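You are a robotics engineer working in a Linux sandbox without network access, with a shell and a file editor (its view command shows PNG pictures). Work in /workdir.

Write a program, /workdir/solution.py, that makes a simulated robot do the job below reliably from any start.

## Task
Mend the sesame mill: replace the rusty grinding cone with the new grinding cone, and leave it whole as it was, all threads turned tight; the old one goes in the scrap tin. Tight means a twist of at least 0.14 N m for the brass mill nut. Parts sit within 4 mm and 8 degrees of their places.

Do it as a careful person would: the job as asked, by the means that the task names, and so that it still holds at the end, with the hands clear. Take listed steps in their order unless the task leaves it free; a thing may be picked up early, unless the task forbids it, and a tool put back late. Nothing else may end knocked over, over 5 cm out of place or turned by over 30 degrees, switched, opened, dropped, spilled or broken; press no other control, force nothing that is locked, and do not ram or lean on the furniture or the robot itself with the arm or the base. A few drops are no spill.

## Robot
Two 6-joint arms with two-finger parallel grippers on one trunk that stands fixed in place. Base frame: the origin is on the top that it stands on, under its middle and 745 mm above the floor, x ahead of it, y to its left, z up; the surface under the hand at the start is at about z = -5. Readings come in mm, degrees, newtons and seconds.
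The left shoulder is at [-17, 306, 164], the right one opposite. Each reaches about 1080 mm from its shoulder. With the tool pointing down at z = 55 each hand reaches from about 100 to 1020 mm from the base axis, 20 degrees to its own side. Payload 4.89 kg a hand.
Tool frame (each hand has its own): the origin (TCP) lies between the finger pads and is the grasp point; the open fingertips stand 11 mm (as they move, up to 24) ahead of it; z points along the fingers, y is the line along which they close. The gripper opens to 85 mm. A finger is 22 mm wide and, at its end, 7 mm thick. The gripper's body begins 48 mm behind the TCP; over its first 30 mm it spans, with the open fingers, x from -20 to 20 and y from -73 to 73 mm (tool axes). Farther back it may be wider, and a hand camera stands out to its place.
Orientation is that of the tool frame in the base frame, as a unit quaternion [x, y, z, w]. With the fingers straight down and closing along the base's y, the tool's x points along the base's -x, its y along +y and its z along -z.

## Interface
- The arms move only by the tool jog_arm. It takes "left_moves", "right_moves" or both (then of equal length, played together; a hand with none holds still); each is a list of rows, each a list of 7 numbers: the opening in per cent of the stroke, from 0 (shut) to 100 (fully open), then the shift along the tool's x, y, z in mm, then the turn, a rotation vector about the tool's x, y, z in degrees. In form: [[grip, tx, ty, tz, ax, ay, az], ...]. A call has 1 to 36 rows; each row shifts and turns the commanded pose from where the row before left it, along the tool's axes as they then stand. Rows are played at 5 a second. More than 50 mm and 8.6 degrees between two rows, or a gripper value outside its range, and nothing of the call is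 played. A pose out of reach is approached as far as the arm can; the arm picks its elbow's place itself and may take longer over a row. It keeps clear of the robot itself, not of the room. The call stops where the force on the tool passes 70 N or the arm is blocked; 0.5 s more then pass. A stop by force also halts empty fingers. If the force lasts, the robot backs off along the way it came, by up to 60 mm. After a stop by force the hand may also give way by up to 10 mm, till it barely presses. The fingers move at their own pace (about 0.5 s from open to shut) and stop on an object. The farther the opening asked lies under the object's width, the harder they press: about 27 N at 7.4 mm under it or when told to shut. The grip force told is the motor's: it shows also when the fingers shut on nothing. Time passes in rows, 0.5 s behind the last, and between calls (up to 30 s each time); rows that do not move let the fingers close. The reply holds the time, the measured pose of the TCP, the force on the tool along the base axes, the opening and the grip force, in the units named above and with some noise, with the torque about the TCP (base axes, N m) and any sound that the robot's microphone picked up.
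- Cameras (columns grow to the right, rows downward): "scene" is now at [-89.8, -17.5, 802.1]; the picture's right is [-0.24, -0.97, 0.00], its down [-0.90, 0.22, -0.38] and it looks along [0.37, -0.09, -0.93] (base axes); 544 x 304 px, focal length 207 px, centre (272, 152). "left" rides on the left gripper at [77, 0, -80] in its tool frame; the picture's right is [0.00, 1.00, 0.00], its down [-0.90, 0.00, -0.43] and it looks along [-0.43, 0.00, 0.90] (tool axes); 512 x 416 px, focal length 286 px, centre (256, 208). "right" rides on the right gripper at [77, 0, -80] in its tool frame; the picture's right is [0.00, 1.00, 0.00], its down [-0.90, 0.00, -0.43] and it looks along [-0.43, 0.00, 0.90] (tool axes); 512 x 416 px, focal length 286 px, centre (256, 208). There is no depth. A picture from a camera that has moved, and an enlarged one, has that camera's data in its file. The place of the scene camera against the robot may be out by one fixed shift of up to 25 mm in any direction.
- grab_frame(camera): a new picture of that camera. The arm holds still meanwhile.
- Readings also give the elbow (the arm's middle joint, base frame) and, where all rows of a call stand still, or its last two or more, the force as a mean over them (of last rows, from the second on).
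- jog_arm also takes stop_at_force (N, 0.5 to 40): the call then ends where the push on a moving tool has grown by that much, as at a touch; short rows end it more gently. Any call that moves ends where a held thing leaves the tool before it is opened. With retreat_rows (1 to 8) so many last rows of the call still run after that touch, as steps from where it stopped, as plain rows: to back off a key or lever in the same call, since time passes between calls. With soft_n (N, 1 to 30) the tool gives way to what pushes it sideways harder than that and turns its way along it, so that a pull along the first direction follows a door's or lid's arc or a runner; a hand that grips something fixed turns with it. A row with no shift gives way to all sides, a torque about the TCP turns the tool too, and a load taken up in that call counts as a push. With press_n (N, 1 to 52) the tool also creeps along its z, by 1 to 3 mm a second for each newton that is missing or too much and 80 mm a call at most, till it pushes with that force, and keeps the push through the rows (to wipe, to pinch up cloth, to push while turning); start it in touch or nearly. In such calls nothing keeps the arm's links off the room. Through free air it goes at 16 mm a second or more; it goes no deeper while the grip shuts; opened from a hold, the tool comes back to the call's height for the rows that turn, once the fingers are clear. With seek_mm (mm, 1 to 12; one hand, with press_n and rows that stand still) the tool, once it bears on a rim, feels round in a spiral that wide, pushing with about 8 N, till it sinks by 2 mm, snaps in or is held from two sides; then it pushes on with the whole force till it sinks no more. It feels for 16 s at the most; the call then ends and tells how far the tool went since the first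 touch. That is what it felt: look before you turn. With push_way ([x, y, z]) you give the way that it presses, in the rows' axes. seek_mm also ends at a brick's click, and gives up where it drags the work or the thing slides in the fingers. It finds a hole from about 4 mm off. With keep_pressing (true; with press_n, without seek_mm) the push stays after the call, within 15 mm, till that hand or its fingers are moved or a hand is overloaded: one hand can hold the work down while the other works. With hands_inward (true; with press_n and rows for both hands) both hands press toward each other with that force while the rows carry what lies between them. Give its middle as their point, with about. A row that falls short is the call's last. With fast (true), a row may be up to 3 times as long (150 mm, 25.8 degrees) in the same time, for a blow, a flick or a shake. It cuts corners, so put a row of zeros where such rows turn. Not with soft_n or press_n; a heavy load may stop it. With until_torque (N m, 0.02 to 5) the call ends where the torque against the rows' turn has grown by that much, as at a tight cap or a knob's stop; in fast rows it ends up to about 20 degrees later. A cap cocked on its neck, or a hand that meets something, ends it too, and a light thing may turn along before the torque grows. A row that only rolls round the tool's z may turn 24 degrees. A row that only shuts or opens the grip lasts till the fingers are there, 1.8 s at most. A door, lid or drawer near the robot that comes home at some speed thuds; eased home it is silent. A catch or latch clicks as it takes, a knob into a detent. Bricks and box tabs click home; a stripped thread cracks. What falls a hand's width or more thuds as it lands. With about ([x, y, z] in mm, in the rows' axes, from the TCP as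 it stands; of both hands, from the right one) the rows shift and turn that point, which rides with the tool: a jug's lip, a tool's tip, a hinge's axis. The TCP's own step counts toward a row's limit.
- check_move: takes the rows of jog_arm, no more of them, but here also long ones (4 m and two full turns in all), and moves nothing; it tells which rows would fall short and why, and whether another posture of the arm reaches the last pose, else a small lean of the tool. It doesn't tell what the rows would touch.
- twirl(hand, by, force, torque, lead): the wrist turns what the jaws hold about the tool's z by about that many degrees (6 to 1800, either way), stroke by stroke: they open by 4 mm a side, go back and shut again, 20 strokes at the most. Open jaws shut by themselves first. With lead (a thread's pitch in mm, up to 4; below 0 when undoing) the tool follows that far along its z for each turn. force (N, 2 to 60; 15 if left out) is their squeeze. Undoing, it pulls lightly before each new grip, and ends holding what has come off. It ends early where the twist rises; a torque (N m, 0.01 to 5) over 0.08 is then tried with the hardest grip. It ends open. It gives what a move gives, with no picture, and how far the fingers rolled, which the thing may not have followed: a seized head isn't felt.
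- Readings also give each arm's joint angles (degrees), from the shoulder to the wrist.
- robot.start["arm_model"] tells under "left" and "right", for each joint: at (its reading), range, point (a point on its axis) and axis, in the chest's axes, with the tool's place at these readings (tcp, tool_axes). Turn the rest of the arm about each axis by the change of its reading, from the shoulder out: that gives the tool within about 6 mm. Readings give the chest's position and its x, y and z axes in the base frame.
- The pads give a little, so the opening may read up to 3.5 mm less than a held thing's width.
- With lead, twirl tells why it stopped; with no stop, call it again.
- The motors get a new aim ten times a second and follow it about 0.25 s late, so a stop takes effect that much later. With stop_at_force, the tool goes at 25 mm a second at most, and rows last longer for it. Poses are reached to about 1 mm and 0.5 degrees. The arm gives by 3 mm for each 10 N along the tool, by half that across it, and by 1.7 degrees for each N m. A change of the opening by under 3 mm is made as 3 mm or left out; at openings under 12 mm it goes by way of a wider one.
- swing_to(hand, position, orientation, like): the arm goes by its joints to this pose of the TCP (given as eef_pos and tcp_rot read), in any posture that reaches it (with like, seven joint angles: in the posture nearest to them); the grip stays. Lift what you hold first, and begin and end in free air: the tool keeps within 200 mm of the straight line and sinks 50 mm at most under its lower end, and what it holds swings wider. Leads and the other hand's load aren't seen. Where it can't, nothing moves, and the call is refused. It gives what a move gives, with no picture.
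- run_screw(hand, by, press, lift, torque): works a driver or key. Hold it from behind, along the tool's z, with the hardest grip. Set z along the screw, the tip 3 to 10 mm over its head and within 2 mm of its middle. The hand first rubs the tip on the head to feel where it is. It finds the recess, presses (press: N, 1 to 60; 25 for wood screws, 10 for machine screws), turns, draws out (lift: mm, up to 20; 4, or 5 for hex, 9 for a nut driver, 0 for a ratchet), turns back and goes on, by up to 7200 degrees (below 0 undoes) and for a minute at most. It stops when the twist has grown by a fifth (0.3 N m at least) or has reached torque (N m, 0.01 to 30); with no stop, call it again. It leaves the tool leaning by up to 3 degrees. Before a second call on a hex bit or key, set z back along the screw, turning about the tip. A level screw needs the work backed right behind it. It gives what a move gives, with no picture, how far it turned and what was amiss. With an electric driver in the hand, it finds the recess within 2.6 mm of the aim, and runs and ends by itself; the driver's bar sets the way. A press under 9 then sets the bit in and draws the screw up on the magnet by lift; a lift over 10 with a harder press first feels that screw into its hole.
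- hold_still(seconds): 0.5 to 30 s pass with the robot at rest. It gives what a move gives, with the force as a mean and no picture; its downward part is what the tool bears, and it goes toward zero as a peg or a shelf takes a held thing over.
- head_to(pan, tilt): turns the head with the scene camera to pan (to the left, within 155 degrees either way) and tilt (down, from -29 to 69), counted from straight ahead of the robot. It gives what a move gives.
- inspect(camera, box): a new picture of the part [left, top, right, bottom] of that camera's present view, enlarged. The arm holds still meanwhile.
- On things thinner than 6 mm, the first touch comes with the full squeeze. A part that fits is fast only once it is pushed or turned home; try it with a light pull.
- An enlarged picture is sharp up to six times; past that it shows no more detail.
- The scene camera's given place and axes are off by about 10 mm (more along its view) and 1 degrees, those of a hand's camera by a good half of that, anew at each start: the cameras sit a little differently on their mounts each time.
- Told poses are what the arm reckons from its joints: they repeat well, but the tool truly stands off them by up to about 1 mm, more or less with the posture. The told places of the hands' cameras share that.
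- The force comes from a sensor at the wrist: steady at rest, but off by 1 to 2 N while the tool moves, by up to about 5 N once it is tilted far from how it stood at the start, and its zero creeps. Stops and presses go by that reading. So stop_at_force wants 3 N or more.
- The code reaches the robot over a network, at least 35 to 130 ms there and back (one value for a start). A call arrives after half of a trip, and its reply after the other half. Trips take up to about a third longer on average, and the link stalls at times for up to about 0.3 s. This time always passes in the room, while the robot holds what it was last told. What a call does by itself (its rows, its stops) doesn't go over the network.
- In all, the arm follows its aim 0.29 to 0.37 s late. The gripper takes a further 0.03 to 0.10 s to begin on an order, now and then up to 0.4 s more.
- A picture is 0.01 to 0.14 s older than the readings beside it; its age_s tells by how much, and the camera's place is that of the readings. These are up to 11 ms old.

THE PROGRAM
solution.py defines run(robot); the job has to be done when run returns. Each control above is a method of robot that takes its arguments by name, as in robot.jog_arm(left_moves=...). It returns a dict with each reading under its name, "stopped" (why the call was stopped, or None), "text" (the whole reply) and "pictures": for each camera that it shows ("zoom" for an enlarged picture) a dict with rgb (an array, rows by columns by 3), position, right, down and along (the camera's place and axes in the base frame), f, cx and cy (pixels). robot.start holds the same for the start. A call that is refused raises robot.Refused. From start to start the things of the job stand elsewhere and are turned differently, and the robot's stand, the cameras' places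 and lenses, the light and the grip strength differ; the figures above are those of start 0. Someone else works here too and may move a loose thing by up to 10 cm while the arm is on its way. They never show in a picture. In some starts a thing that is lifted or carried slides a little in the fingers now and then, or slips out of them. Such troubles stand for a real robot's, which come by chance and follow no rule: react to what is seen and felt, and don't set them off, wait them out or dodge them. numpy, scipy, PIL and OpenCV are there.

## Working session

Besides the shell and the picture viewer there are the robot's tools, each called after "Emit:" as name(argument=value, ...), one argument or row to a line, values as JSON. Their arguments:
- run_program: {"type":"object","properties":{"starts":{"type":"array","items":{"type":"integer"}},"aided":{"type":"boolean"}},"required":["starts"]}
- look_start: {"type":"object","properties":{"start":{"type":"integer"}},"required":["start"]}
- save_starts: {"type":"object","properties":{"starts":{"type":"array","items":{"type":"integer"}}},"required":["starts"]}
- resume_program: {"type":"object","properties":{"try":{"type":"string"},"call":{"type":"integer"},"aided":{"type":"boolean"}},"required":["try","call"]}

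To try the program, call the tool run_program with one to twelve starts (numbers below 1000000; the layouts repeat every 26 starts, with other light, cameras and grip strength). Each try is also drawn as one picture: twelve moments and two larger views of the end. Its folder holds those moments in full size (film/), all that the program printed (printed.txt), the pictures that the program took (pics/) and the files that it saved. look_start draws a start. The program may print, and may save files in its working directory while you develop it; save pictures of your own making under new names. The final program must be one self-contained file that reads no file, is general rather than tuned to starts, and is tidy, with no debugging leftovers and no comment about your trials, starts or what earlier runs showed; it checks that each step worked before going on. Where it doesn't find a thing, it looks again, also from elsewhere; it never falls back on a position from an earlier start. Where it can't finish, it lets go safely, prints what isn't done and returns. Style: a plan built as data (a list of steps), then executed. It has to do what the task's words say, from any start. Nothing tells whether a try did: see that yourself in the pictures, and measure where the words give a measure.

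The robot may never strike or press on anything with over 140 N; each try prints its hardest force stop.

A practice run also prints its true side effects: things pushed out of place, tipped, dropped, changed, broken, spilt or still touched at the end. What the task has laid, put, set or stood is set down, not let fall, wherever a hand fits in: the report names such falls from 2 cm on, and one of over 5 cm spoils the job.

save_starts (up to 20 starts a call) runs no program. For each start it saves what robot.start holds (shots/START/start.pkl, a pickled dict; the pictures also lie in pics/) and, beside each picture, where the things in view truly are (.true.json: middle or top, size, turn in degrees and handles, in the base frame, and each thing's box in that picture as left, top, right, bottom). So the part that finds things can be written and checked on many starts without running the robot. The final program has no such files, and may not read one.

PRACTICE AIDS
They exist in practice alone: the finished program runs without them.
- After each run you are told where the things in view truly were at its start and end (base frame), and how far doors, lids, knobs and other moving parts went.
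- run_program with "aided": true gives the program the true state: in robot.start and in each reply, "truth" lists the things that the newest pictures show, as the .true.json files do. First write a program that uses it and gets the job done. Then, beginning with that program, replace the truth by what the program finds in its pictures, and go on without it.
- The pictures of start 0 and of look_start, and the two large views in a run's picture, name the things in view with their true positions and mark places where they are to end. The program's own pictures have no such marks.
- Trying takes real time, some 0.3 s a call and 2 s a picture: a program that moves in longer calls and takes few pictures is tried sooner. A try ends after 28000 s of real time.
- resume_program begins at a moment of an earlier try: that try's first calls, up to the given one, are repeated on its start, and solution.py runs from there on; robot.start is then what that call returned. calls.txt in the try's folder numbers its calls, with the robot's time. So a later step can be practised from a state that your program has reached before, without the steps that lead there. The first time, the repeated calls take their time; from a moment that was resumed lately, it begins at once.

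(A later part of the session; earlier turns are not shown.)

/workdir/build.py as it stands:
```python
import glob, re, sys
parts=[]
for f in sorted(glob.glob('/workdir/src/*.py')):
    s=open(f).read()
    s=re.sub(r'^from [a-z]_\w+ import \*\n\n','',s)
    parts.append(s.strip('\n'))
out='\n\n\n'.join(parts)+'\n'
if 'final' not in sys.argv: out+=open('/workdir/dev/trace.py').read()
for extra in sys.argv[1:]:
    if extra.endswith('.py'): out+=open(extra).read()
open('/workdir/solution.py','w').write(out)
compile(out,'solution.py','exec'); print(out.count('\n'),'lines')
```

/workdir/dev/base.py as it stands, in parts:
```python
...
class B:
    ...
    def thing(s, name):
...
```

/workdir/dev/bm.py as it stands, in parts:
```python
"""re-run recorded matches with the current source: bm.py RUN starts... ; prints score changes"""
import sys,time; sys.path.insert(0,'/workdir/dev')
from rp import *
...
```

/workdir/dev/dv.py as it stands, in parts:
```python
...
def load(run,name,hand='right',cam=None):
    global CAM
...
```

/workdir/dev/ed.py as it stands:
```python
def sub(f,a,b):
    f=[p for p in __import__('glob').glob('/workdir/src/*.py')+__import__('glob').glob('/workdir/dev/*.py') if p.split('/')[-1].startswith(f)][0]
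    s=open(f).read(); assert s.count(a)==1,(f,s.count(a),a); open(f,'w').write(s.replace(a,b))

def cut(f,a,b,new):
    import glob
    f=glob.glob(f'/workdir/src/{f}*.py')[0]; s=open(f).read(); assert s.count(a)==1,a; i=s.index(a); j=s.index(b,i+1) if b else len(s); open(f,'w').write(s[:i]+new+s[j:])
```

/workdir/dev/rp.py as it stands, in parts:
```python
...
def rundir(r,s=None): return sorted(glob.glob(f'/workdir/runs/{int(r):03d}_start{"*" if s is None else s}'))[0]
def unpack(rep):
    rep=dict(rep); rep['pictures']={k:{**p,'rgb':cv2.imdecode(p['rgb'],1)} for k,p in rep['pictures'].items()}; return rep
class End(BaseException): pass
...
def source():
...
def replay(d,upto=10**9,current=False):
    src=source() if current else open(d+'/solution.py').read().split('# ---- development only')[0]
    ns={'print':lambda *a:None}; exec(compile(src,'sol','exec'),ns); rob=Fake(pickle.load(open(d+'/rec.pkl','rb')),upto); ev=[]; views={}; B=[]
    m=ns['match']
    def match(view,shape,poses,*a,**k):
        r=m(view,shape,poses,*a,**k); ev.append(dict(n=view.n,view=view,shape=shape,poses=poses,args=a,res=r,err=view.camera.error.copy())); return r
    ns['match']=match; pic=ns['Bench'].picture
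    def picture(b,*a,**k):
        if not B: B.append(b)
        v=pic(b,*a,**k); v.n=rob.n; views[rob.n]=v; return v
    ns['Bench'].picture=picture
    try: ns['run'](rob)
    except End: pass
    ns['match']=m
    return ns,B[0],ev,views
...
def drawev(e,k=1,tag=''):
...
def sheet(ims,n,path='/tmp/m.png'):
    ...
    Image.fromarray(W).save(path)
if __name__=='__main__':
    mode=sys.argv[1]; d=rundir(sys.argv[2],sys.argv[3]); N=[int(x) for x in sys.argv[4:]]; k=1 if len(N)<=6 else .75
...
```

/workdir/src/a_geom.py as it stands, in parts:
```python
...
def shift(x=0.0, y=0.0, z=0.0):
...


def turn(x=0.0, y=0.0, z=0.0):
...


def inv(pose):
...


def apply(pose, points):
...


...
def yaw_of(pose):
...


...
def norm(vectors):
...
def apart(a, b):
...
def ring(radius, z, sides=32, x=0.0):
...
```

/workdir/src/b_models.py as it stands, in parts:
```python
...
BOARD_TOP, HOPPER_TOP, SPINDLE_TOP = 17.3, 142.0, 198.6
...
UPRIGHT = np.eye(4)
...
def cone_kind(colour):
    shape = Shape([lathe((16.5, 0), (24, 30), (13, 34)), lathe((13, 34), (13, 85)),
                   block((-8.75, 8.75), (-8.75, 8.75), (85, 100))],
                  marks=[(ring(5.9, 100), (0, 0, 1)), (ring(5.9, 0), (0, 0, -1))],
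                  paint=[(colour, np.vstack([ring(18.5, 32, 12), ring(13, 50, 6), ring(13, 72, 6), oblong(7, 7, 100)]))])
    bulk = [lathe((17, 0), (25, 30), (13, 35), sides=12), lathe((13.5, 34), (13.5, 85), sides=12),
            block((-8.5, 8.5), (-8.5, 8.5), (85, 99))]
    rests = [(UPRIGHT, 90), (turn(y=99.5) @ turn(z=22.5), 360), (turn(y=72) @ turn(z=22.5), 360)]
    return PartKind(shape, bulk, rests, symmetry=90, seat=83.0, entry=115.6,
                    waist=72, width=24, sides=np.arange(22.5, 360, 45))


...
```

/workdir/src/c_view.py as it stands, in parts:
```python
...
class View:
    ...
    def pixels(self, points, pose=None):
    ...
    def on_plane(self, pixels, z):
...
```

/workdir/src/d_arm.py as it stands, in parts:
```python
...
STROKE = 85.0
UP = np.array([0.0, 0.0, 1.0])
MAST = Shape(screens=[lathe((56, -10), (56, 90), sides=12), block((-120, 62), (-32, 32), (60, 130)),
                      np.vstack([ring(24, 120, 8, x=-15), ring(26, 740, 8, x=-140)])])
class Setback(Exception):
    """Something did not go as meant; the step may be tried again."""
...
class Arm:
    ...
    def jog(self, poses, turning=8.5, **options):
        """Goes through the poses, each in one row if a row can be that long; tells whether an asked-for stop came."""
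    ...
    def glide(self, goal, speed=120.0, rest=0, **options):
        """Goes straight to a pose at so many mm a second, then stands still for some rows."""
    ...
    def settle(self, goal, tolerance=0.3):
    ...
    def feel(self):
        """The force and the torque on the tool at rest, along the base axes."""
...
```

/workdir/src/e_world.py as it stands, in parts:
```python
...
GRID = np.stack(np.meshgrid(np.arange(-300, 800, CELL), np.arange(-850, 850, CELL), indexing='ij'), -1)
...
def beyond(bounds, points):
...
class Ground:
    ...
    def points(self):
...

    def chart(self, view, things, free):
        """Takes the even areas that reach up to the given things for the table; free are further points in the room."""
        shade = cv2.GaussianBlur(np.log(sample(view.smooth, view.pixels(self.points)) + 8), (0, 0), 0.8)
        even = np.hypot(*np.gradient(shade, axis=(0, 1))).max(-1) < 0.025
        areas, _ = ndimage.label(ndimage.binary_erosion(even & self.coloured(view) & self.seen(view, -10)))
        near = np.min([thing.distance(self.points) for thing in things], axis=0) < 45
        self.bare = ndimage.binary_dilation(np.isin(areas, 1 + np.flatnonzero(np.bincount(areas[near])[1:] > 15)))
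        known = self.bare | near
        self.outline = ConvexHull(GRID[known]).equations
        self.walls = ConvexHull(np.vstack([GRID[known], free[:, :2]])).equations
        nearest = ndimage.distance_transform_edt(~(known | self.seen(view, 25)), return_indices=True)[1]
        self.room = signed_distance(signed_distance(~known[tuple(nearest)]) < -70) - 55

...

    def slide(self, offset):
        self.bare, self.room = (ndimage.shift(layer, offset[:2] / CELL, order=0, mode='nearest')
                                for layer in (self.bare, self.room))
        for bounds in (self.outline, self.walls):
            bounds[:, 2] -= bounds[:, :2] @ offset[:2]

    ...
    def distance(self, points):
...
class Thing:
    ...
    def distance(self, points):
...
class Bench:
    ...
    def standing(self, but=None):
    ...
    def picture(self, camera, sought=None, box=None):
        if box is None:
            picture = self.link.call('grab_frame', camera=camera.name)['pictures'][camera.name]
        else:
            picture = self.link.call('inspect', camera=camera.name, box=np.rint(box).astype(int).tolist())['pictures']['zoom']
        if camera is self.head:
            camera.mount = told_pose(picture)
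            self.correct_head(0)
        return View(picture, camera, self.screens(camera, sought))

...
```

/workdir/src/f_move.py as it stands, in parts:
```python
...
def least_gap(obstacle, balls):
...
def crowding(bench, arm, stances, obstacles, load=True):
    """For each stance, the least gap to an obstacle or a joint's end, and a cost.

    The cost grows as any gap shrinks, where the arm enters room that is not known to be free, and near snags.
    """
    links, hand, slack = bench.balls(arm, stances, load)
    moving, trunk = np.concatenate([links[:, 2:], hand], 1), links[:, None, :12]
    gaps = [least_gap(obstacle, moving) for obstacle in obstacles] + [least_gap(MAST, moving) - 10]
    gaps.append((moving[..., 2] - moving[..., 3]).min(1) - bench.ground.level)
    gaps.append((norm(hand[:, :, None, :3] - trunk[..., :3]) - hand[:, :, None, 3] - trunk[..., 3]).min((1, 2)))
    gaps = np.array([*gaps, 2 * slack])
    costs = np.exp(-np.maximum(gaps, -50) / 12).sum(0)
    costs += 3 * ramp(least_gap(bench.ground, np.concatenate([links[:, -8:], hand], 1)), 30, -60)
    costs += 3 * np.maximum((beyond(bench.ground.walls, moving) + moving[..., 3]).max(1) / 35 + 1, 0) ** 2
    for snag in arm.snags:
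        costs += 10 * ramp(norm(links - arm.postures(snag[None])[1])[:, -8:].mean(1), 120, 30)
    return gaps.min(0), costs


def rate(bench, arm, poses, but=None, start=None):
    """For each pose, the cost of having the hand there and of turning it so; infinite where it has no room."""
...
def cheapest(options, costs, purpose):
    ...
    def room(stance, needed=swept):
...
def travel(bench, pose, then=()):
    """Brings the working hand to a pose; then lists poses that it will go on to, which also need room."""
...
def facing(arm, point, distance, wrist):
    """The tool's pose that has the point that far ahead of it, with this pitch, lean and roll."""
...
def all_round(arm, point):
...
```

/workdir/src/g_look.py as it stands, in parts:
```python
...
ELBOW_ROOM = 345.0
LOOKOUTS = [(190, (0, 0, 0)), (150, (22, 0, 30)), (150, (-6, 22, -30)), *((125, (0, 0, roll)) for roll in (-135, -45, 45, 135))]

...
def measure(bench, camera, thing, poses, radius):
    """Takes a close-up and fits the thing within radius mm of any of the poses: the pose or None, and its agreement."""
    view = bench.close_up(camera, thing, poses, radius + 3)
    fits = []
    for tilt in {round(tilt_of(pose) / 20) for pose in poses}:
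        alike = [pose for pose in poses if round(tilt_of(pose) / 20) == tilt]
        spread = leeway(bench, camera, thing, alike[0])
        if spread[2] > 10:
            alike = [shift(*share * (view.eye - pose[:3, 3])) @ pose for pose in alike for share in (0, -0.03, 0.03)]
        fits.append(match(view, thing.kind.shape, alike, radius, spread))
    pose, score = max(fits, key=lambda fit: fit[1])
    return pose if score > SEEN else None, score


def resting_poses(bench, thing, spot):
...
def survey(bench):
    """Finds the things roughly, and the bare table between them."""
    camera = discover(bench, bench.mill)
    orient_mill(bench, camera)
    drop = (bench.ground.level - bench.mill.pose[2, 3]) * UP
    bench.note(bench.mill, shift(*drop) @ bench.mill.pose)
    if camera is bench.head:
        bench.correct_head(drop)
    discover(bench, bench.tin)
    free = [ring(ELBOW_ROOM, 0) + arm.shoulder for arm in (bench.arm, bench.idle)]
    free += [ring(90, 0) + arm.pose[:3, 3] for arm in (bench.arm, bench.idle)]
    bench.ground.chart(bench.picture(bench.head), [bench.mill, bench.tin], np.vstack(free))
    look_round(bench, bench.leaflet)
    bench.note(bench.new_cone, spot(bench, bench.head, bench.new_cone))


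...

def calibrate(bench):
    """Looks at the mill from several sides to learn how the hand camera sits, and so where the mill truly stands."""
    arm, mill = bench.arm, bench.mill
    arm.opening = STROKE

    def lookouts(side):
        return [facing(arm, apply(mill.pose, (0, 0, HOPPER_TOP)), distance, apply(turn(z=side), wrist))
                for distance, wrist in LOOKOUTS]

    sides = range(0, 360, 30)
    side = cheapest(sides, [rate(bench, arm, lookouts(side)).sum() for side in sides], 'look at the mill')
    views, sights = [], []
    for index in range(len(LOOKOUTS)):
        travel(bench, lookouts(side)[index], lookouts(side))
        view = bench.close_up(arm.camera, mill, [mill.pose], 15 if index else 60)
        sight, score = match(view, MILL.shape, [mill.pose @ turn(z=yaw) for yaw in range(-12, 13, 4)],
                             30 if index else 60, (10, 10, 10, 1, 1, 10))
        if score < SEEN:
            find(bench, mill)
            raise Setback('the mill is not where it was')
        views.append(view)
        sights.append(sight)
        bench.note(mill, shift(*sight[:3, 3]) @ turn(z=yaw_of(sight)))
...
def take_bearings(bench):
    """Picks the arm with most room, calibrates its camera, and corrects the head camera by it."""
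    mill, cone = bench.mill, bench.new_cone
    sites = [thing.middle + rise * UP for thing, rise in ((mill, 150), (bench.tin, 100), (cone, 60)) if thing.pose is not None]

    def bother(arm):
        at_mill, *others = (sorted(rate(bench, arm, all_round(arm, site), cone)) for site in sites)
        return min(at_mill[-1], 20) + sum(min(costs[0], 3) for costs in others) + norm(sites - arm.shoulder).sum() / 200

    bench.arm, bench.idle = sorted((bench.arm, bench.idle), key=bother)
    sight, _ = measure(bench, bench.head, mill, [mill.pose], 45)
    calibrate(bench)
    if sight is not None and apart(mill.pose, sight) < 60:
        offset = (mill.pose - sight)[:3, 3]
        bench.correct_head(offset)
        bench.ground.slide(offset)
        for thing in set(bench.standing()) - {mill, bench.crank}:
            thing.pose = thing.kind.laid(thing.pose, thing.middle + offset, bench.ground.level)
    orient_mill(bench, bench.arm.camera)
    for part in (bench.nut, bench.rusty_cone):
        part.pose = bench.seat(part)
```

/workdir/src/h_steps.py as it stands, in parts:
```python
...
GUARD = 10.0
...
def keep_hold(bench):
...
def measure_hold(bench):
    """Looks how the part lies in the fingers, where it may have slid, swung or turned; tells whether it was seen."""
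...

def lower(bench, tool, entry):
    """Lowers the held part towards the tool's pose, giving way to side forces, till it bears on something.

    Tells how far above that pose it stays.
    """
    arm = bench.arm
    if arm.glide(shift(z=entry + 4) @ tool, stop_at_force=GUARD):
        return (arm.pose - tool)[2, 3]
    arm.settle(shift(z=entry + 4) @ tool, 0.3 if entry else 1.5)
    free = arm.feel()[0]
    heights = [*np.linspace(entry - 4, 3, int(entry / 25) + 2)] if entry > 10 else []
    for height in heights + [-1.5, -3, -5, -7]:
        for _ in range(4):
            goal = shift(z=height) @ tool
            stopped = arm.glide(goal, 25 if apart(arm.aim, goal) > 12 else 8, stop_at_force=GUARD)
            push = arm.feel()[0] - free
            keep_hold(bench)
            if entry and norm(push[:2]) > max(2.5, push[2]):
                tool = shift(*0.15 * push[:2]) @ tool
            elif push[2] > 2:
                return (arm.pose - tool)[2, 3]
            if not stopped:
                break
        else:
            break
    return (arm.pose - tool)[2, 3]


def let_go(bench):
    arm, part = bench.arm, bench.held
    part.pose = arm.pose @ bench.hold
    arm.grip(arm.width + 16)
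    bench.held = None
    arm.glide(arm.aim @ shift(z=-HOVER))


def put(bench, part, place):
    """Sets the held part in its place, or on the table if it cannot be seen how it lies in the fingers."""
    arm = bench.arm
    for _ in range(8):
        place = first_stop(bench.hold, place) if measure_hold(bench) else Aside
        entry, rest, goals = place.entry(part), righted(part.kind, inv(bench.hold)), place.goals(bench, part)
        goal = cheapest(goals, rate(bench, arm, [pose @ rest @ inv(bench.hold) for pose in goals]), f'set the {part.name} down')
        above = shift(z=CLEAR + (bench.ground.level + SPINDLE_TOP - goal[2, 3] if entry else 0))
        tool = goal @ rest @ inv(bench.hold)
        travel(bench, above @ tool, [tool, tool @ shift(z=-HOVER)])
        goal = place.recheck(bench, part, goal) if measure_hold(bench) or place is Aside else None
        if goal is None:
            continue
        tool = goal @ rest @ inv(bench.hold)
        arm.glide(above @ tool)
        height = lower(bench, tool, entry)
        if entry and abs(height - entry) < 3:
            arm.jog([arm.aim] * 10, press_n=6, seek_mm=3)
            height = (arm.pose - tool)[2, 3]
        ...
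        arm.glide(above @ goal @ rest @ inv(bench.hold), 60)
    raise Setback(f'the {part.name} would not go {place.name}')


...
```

```bash
cd /workdir && head -60 runs/021_start3/log.txt | cut -c1-170; cat > /tmp/ch.py <<'E'
import sys; sys.path.insert(0,'/workdir/dev')
from rp import *
d=rundir(sys.argv[1],sys.argv[2]); 
import pickle
rec=pickle.load(open(d+'/rec.pkl','rb'))
ns,b,ev,views=replay(d,int(sys.argv[3]),False)
g=b.ground
ims=[]
for n,v in views.items():
    if rec[n][0]=='grab_frame' and v.camera.name=='scene': last=v
v=[v for n,v in views.items() if rec[n][0]=='grab_frame' and v.camera.name=='scene'][0]
im=cv2.resize(v.rgb,None,fx=2,fy=2)
px=v.pixels(g.points[g.bare])
for u,w in px*2: cv2.circle(im,(int(u),int(w)),0,(255,0,0),-1)
m=np.dstack([g.bare*255,(g.room<0)*255,(ns['beyond'](g.outline,ns['GRID'])<0)*120]).astype(np.uint8)[::-1,::-1]
sheet([im,cv2.resize(m,None,fx=2,fy=2,interpolation=0)],2)
E
python /tmp/ch.py 21 3 14
```

```text
     #1 grab_frame {'camera': 'scene'} 
          TRUE sesame mill ([180.0, -116.0, 96.0], 131.0, 0)
          TRUE new grinding cone ([158.0, 108.0, 47.0], -138.0, 0)
          TRUE mill crank ([152.0, -83.0, 185.0], 131.0, 4)
          TRUE brass mill nut ([180.0, -116.0, 189.0], 131.0, 0)
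          TRUE rusty grinding cone ([180.0, -116.0, 130.0], 131.0, 0)
          TRUE scrap tin ([234.0, 286.0, 1.0], 78.0, None)
     #2 inspect {'camera': 'scene', 'box': [229, 137, 364, 213]} 
  match(., [(159.84 -128.02 -5.00 y0.0 t0.0) ..72], 25, [10 ..6]) = [(157.54 -126.90 14.66 y129.0 t0.0), 0.50]
  measure(scene, mill, [(159.84 -128.02 -5.00 y0.0 t0.0) ..24], 25) = [(157.54 -126.90 14.66 y129.0 t0.0), 0.50]
     #3 inspect {'camera': 'scene', 'box': [263, 240, 377, 304]} 
  match(., [(-213.22 -139.79 -5.00 y0.0 t0.0) ..72], 25, [10 ..6]) = [(-213.20 -134.40 -15.72 y97.7 t0.0), 0.21]
  measure(scene, mill, [(-213.22 -139.79 -5.00 y0.0 t0.0) ..24], 25) = [None, 0.21]
     #4 inspect {'camera': 'scene', 'box': [258, 227, 396, 304]} 
  match(., [(-174.45 -171.10 -5.00 y0.0 t0.0) ..72], 25, [10 ..6]) = [(-187.68 -168.40 14.39 y111.6 t0.0), 0.16]
  measure(scene, mill, [(-174.45 -171.10 -5.00 y0.0 t0.0) ..24], 25) = [None, 0.16]
     #5 inspect {'camera': 'scene', 'box': [347, 240, 461, 304]} 
  match(., [(-265.96 -362.44 -5.00 y0.0 t0.0) ..72], 25, [10 ..6]) = [(-269.13 -361.27 -16.01 y97.7 t0.0), 0.21]
  measure(scene, mill, [(-265.96 -362.44 -5.00 y0.0 t0.0) ..24], 25) = [None, 0.21]
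  spot(scene, mill) = (157.54 -126.90 14.66 y129.0 t0.0)
     #6 inspect {'camera': 'scene', 'box': [238, 118, 370, 192]} 
  match(., [(157.54 -126.90 183.16 y129.0 t4.5) ..60], 6, [5 ..6]) = [(160.66 -125.62 183.14 y129.9 t3.7), 0.49]
  measure(scene, crank, [(157.54 -126.90 183.16 y129.0 t4.5) ..60], 6) = [(160.66 -125.62 183.14 y129.9 t3.7), 0.49]
     #7 grab_frame {'camera': 'scene'} 
     #8 inspect {'camera': 'scene', 'box': [128, 139, 246, 205]} 
  match(., [(208.84 267.95 -5.00 y0.0 t0.0) ..72], 25, [10 ..6]) = [(221.97 277.91 -36.35 y77.3 t0.0), 0.61]
  measure(scene, scrap tin, [(208.84 267.95 -5.00 y0.0 t0.0) ..24], 25) = [(221.97 277.91 -36.35 y77.3 t0.0), 0.61]
  spot(scene, scrap tin) = (221.97 277.91 -36.35 y77.3 t0.0)
     #9 grab_frame {'camera': 'scene'} 
     #10 grab_frame {'camera': 'scene'} 
     #11 inspect {'camera': 'scene', 'box': [159, 109, 508, 304]} 
  match(., [(-47.72 -122.29 -6.77 y0.0 t0.0) ..144], 70.40, [10 ..6]) = [(-58.99 -138.25 10.22 y-179.8 t0.0), 0.17]
  measure(scene, leaflet, [(-47.72 -122.29 -6.77 y0.0 t0.0) ..48], 70.40) = [None, 0.17]
     #12 inspect {'camera': 'scene', 'box': [152, 59, 544, 277]} 
  match(., [(119.11 -233.09 -6.77 y0.0 t0.0) ..144], 70.40, [10 ..6]) = [(114.60 -224.03 -0.38 y-68.0 t0.0), 0.22]
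  measure(scene, leaflet, [(119.11 -233.09 -6.77 y0.0 t0.0) ..48], 70.40) = [None, 0.22]
     #13 inspect {'camera': 'scene', 'box': [0, 39, 361, 241]} 
  match(., [(305.63 683.08 -6.77 y0.0 t0.0) ..144], 70.40, [10 ..6]) = [(237.54 619.95 -40.94 y91.6 t0.0), 0.29]
  measure(scene, leaflet, [(305.63 683.08 -6.77 y0.0 t0.0) ..48], 70.40) = [None, 0.29]
     #14 inspect {'camera': 'scene', 'box': [220, 132, 527, 304]} 
  match(., [(-203.92 -163.66 -6.77 y0.0 t0.0) ..144], 70.40, [10 ..6]) = [(-218.99 -190.15 -7.29 y97.9 t0.0), 0.54]
  measure(scene, leaflet, [(-203.92 -163.66 -6.77 y0.0 t0.0) ..48], 70.40) = [(-218.99 -190.15 -7.29 y97.9 t0.0), 0.54]
  spot(scene, leaflet) = (-218.99 -190.15 -7.29 y97.9 t0.0)
     #15 inspect {'camera': 'scene', 'box': [76, 40, 294, 161]} 
     #16 inspect {'camera': 'scene', 'box': [76, 137, 294, 258]} 
     #17 inspect {'camera': 'scene', 'box': [250, 40, 468, 161]} 
     #18 inspect {'camera': 'scene', 'box': [250, 137, 468, 258]} 
     #19 inspect {'camera': 'scene', 'box': [190, 159, 281, 209]} 
  match(., [(137.62 94.32 -5.00 y0.0 t0.0) ..12], 25, [10 ..6]) = [(137.84 94.20 -5.00 y40.8 t0.0), 0.61]
  match(., [(90.06 94.32 9.46 y0.0 t72.0) ..48], 25, [10 ..6]) = [(99.08 90.54 9.34 y6.9 t71.9), 0.10]
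  match(., [(88.23 94.32 23.50 y180.0 t99.0) ..48], 25, [10 ..6]) = [(81.73 61.79 25.50 y-132.6 t101.3), 0.20]
  measure(scene, new cone, [(137.62 94.32 -5.00 y0.0 t0.0) ..108], 25) = [(137.84 94.20 -5.00 y40.8 t0.0), 0.61]
  spot(scene, new cone) = (137.84 94.20 -5.00 y40.8 t0.0)
## Done: find the mill and the scrap tin.
     #20 inspect {'camera': 'scene', 'box': [217, 129, 377, 218]} 
  match(., [(157.54 -126.90 -5.00 y129.0 t0.0), (164.84 -130.46 -28.67 y129.0 t0.0), (150.24 -123.34 18.67 y129.0 t0.0)], 45, [10 ..6]) = [(160.54 -128.23 -11.22 y130.6 t
  measure(scene, mill, [(157.54 -126.90 -5.00 y129.0 t0.0)], 45) = [(160.54 -128.23 -11.22 y130.6 t0.0), 0.64]
> travel((157.54 -126.90 327.00 y-134.1 t180.0), [(157.54 -126.90 327.00 y-134.1 t180.0) ..7])
     #21 t16.1 jog_ r13 g100  [157.0, -126.9, 327.0] F[-0.4, 0.3, -0.1] M[-0.04, -0.04, 0.0] w85.1 f0.0 r-0.1  
          TRUE sesame mill leaflet ([-197.0, -178.0, 129.0], 98.0, 0)Traceback (most recent call last):
  File "/tmp/ch.py", line 15, in <module>
    m=np.dstack([g.bare*255,(g.room<0)*255,(ns['beyond'](g.outline,ns['GRID'])<0)*120]).astype(np.uint8)[::-1,::-1]
                                            ~~^^^^^^^^^^
KeyError: 'beyond'
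```

View /tmp/m.png

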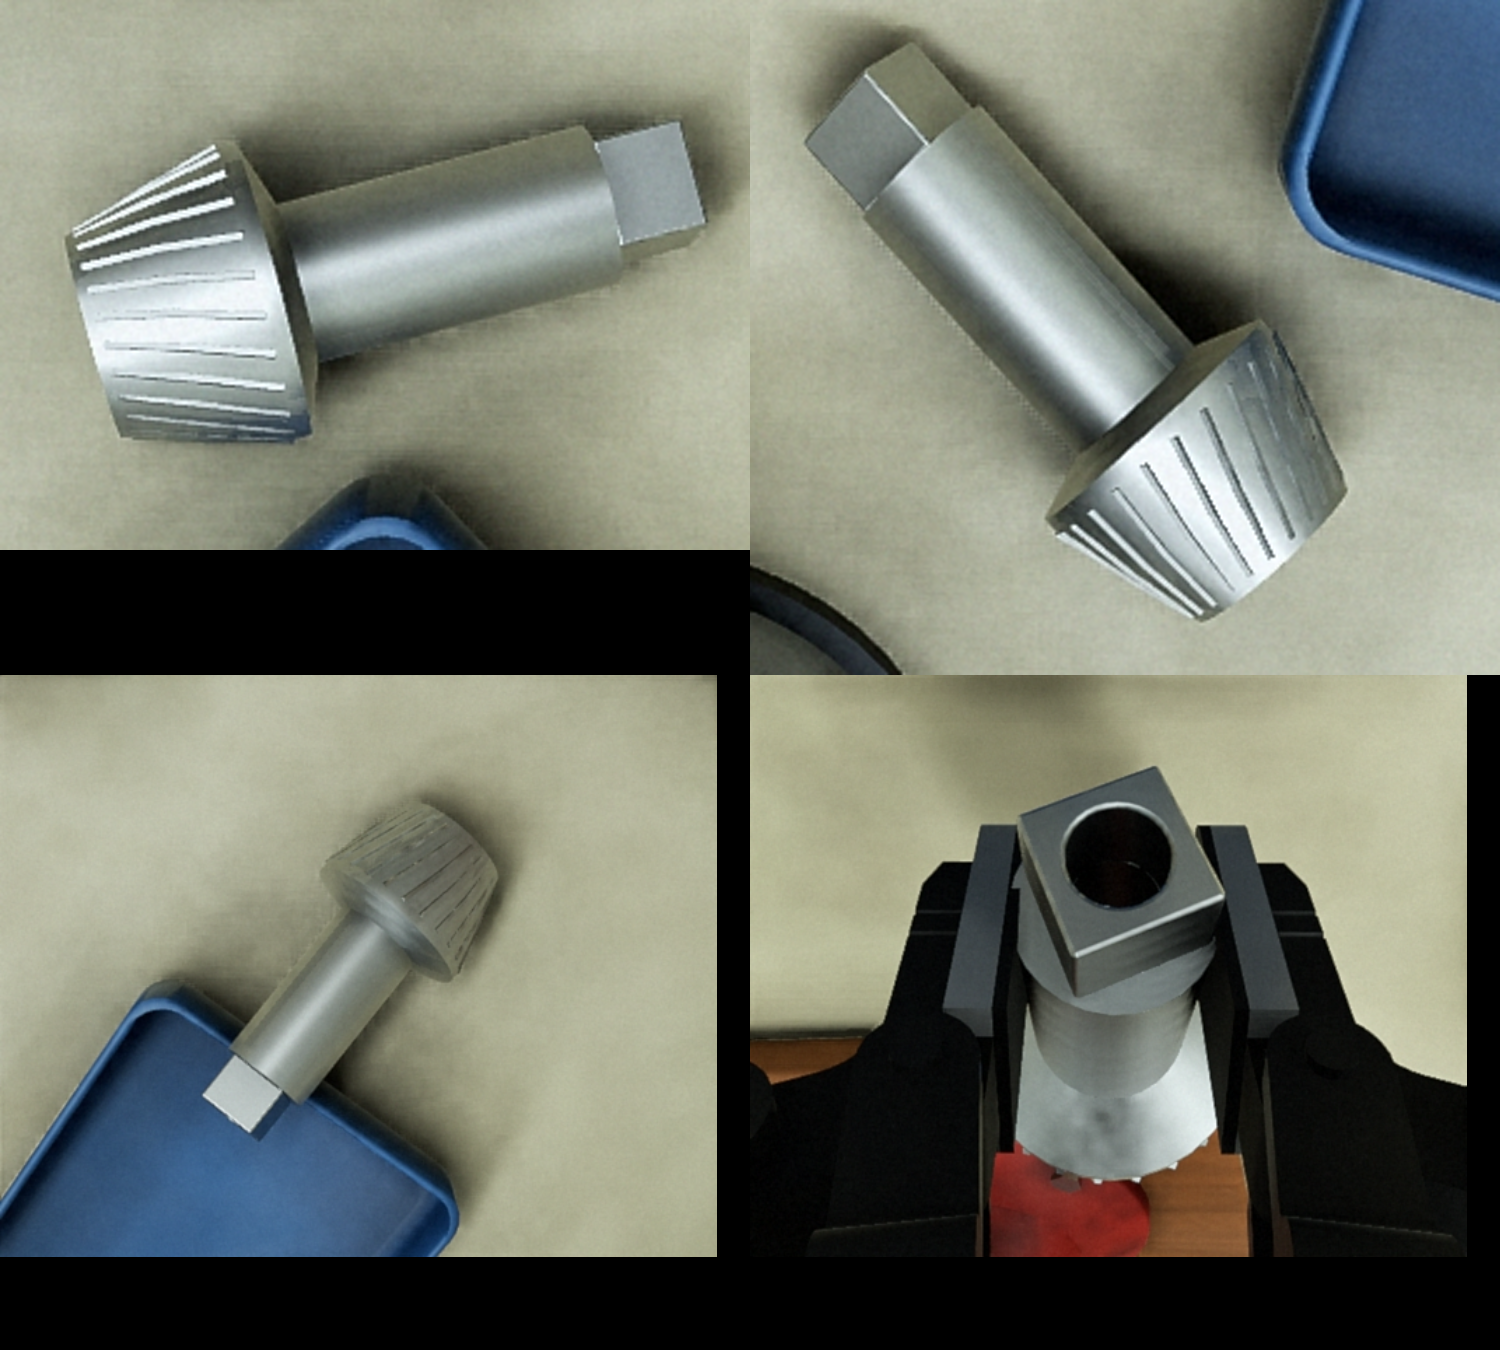

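```bash
cd /workdir && sed -i "s/(ns\['beyond'\](g.outline,ns\['GRID'\])<0)\*120/g.bare*0/" /tmp/ch.py && python /tmp/ch.py 21 3 14
```

```text
(no output)
```

View /tmp/m.png

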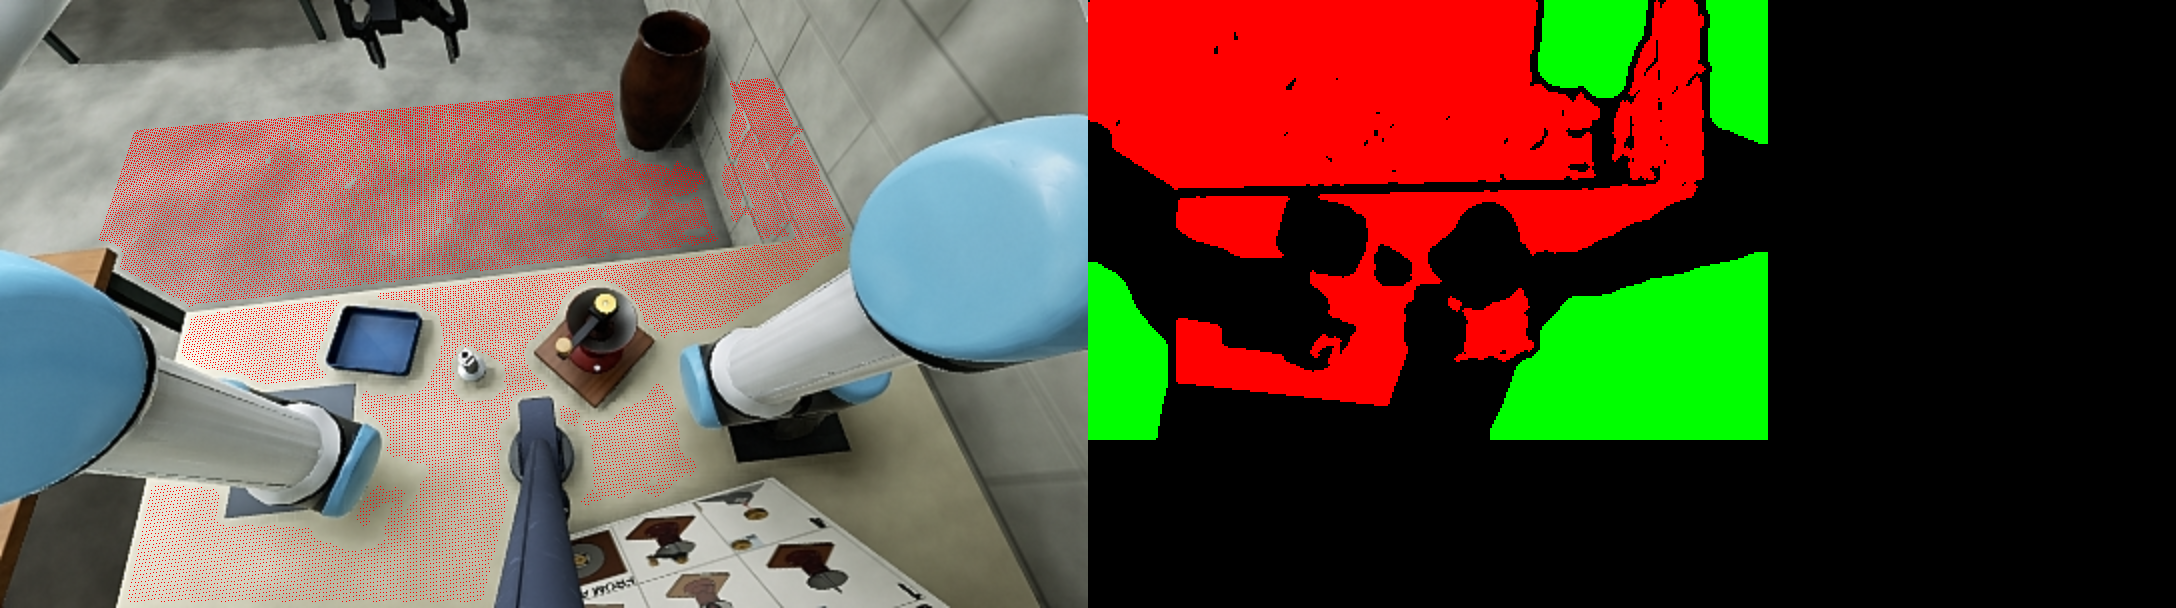

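```bash
cd /workdir && cat dev/bm.py && cat > /tmp/e1.py <<'E'
import sys; sys.path.insert(0,'/workdir/dev')
from ed import *
sub('e_',"""        \"\"\"Takes the even areas that reach up to the given things for the table; free are further points in the room.\"\"\"""",
"""        \"\"\"Takes for the table the even areas that reach in between the things and the feet; free are points in the room.\"\"\"""")
sub('e_',"def chart(self, view, things, free):","def chart(self, view, things, feet, free):")
sub('e_',"""        near = np.min([thing.distance(self.points) for thing in things], axis=0) < 45
        self.bare = ndimage.binary_dilation(np.isin(areas, 1 + np.flatnonzero(np.bincount(areas[near])[1:] > 15)))
        known = self.bare | near
""","""        standing = np.vstack([feet, *(apply(thing.pose, thing.kind.bulk.corners) for thing in things)])
        amid = beyond(ConvexHull(standing[:, :2]).equations, GRID) < 0
        self.bare = ndimage.binary_dilation(np.isin(areas, 1 + np.flatnonzero(np.bincount(areas[amid])[1:] > 15)))
        known = self.bare | amid
""")
sub('e_',"""    def slide(self, offset):""","""    def shun(self, point):
        self.bare &= norm(GRID - point[:2]) > 70

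    def slide(self, offset):""")
sub('g_',"""    free = [ring(ELBOW_ROOM, 0) + arm.shoulder for arm in (bench.arm, bench.idle)]
    free += [ring(90, 0) + arm.pose[:3, 3] for arm in (bench.arm, bench.idle)]
    bench.ground.chart(bench.picture(bench.head), [bench.mill, bench.tin], np.vstack(free))
""","""    arms = bench.arm, bench.idle
    feet = np.vstack([ring(70, 0) + arm.shoulder for arm in arms])
    free = np.vstack([np.r_[ring(ELBOW_ROOM, 0) + arm.shoulder, ring(90, 0) + arm.pose[:3, 3]] for arm in arms])
    bench.ground.chart(bench.picture(bench.head), [bench.mill, bench.tin], feet, free)
""")
sub('g_',"""    pose, score = max(fits, key=lambda fit: fit[1])
    return pose if""","""    pose, score = max(fits, key=lambda fit: fit[1])
    if thing in (bench.tin, bench.leaflet):
        pose = shift(*view.on_plane(view.pixels(pose[:3, 3]), bench.ground.level)) @ turn(z=yaw_of(pose))
    return pose if""")
sub('f_',"least_gap(MAST, moving) - 10]","least_gap(MAST, moving) - 20]")
cut('g_',"def calibrate(bench):","    views, sights = [], []","""def lookouts(bench, arm, side):
    rim = apply(bench.mill.pose, (0, 0, HOPPER_TOP))
    return [facing(arm, rim, distance, apply(turn(z=side), wrist)) for distance, wrist in LOOKOUTS]


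def lookout_costs(bench, arm):
    return [rate(bench, arm, lookouts(bench, arm, side)).sum() for side in SIDES]


def calibrate(bench):
    \"\"\"Looks at the mill from several sides to learn how the hand camera sits, and so where the mill truly stands.\"\"\"
    arm, mill = bench.arm, bench.mill
    arm.opening = STROKE
    side = cheapest(SIDES, lookout_costs(bench, arm), 'look at the mill')
""")
sub('g_',"        travel(bench, lookouts(side)[index], lookouts(side))\n","        poses = lookouts(bench, arm, side)\n        travel(bench, poses[index], poses)\n")
sub('g_',"LOOKOUTS = [","SIDES = range(0, 360, 30)\nLOOKOUTS = [")
cut('g_',"    sites = [thing.middle + rise","    bench.arm, bench.idle = sorted","""    sites = [thing.middle + rise * UP for thing, rise in ((mill, 110), (bench.tin, 80), (cone, 40)) if thing.pose is not None]

    def bother(arm):
        at_mill, *others = (sorted(rate(bench, arm, all_round(arm, site), cone)) for site in sites)
        return (min(at_mill[-1] + min(lookout_costs(bench, arm)) / 3, 20) + sum(min(costs[0], 3) for costs in others)
                + norm(sites - arm.shoulder).sum() / 200)

""")
cut('h_',"def lower(bench, tool, entry):","def let_go(bench):",'''def lower(bench, tool, entry):
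    """Lowers the held part towards the tool's pose, giving way to side forces; tells whether it bears on something."""
    arm = bench.arm
    if arm.glide(shift(z=entry + 4) @ tool, stop_at_force=GUARD):
        return True
    arm.settle(shift(z=entry + 4) @ tool, 0.3 if entry else 1.5)
    free = arm.feel()[0]
    heights = [*np.linspace(entry - 4, 3, int(entry / 25) + 2)] if entry > 10 else []
    for height in heights + [-1.5, *range(-3, -8 if entry else -20, -2)]:
        for _ in range(4):
            goal = shift(z=height) @ tool
            stopped = arm.glide(goal, 25 if apart(arm.aim, goal) > 12 else 8, stop_at_force=GUARD)
            push = arm.feel()[0] - free
            keep_hold(bench)
            if entry and norm(push[:2]) > max(2.5, push[2]):
                tool = shift(*0.15 * push[:2]) @ tool
            elif push[2] > 2:
                return True
            if not stopped:
                break
        else:
            return True
    return False


''')
cut('h_',"        height = lower(bench, tool, entry)\n","    raise Setback(f'the {part.name} would not go",'''        bears = lower(bench, tool, entry)
        if entry and abs((arm.pose - tool)[2, 3] - entry) < 3:
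            arm.jog([arm.aim] * 10, press_n=6, seek_mm=3)
        height = (arm.pose - tool)[2, 3]
        if height > 2.5 and measure_hold(bench):
            height = (part.pose - goal @ rest)[2, 3]
        if bears and abs(height) < (2.5 if entry else 40):
            return let_go(bench)
        if place is Aside:
            bench.ground.shun(goal[:3, 3])
        arm.glide(above @ goal @ rest @ inv(bench.hold), 60)
''')
sub('b_',"rests = [(UPRIGHT, 90), (turn(y=99.5) @ turn(z=22.5), 360), (turn(y=72) @ turn(z=22.5), 360)]",
"rests = [(UPRIGHT, 90), *((turn(y=tilt) @ turn(z=roll), 360) for tilt, roll in product((99.5, 72), (22.5, -22.5)))]")
E
python /tmp/e1.py && python build.py && time python dev/bm.py 21 17
```

```text
"""re-run recorded matches with the current source: bm.py RUN starts... ; prints score changes"""
import sys,time; sys.path.insert(0,'/workdir/dev')
from rp import *
new={}; exec(compile(source(),'new','exec'),new)
for s in sys.argv[2:]:
    s,_,upto=s.partition(':')
    ns,b,ev,views=replay(rundir(sys.argv[1],s),int(upto or 10**9)); name={id(k.shape):n for n,k in ns['KINDS'].items()}; out=[]; t0=time.process_time(); best={}
    for e in ev:
        e['view'].camera.error=e['err']; n=name[id(e['shape'])]
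        r=new['match'](e['view'],new['KINDS'][n].shape,e['poses'],*e['args'])
        o=best.get((e['n'],n),(0,0)); best[e['n'],n]=max(o[0],e['res'][1]),max(o[1],r[1])
    print(s,len(ev),'%.1fs'%(time.process_time()-t0),' '.join(f'#{n}{nm[:3]} {a:.2f}>{c:.2f}' for (n,nm),(a,c) in best.items() if abs(a-c)>.02))
1811 lines
17 170 79.7s #17new 0.09>0.11 #27mil 0.65>0.75 #36new 0.42>0.46 #43new 0.46>0.31 #45new 0.43>0.52 #50new 0.28>0.30 #52new 0.26>0.24 #81new 0.15>0.18 #83new 0.21>0.18 #87new 0.34>0.37 #90new 0.20>0.44 #92new 0.22>0.35 #100new 0.35>0.40 #102new 0.43>0.39 #104new 0.44>0.52 #109new 0.23>0.30 #111new 0.30>0.44 #127new 0.37>0.50 #132new 0.26>0.29 #134new 0.07>0.09 #146new 0.16>0.19
real	3m17.011s
user	3m15.646s
sys	0m2.263s
```

```bash
cd /workdir && cat > dev/cache.py <<'E'
"""cache.py RUN start[:upto]... -> /tmp/cache/RUN_START.pkl with all matches (picture, error, screens, poses, args)"""
import sys; sys.path.insert(0,'/workdir/dev')
from rp import *
def make(run,s,upto):
    d=rundir(run,s); rec=pickle.load(open(d+'/rec.pkl','rb'))
    ns,b,ev,views=replay(d,upto); name={id(k.shape):n for n,k in ns['KINDS'].items()}; out=[]
    for e in ev:
        v=e['view']; scr=[(('B',np.c_[sh.centres,sh.radii]) if hasattr(sh,'radii') else ('S',sh.planes),p) for sh,p in v.screens]
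        out.append(dict(n=e['n'],name=name[id(e['shape'])],pic=list(rec[e['n']][2]['pictures'].values())[0],err=e['err'],scr=scr,poses=e['poses'],args=e['args'],res=e['res'],cam=v.camera.name,size=v.camera.size,truth=rec[e['n']][2].get('truth')))
    os.makedirs('/tmp/cache',exist_ok=True); pickle.dump(out,open(f'/tmp/cache/{run}_{s}.pkl','wb'))
def load(ns,run,s,pick=lambda e:True):
    out=[]; V={}
    for e in pickle.load(open(f'/tmp/cache/{run}_{s}.pkl','rb')):
        if not pick(e): continue
        if e['n'] not in V:
            cam=type('C',(),{})(); cam.error=e['err']; cam.name=e['cam']; cam.size=e['size']; scr=[]
            for (k,x),p in e['scr']:
                if k=='B': sh=ns['Balls'](x)
                else: sh=ns['Shape'].__new__(ns['Shape']); sh.planes=x
                scr.append((sh,p))
            V[e['n']]=ns['View']({**e['pic'],'rgb':cv2.imdecode(e['pic']['rgb'],1)},cam,scr)
        e['view']=V[e['n']]; e['shape']=ns['KINDS'][e['name']].shape; out.append(e)
    return out
if __name__=='__main__':
    for s in sys.argv[2:]:
        s,_,upto=s.partition(':'); make(sys.argv[1],s,int(upto or 10**9))
E
(python dev/cache.py 21 17 &  python dev/cache.py 21 121; wait); cat > /tmp/t1.py <<'E'
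import sys,time; sys.path.insert(0,'/workdir/dev')
from cache import *
ns={}; exec(source(),ns)
for s in (17,121):
  E=load(ns,21,s,lambda e:e['name']=='new cone'); best={}
  for e in E:
    if e['n'] not in best or e['res'][1]>best[e['n']]['res'][1]: best[e['n']]=e
  sheet([drawev(e,.5) for e in best.values()],8,f'/tmp/m{s}.png')
E
python /tmp/t1.py; python -c "
from PIL import Image
a,b=Image.open('/tmp/m17.png'),Image.open('/tmp/m121.png'); w=Image.new('RGB',(max(a.width,b.width),a.height+b.height)); w.paste(a); w.paste(b,(0,a.height)); w.save('/tmp/m.png')"
```

```text
(no output)
```

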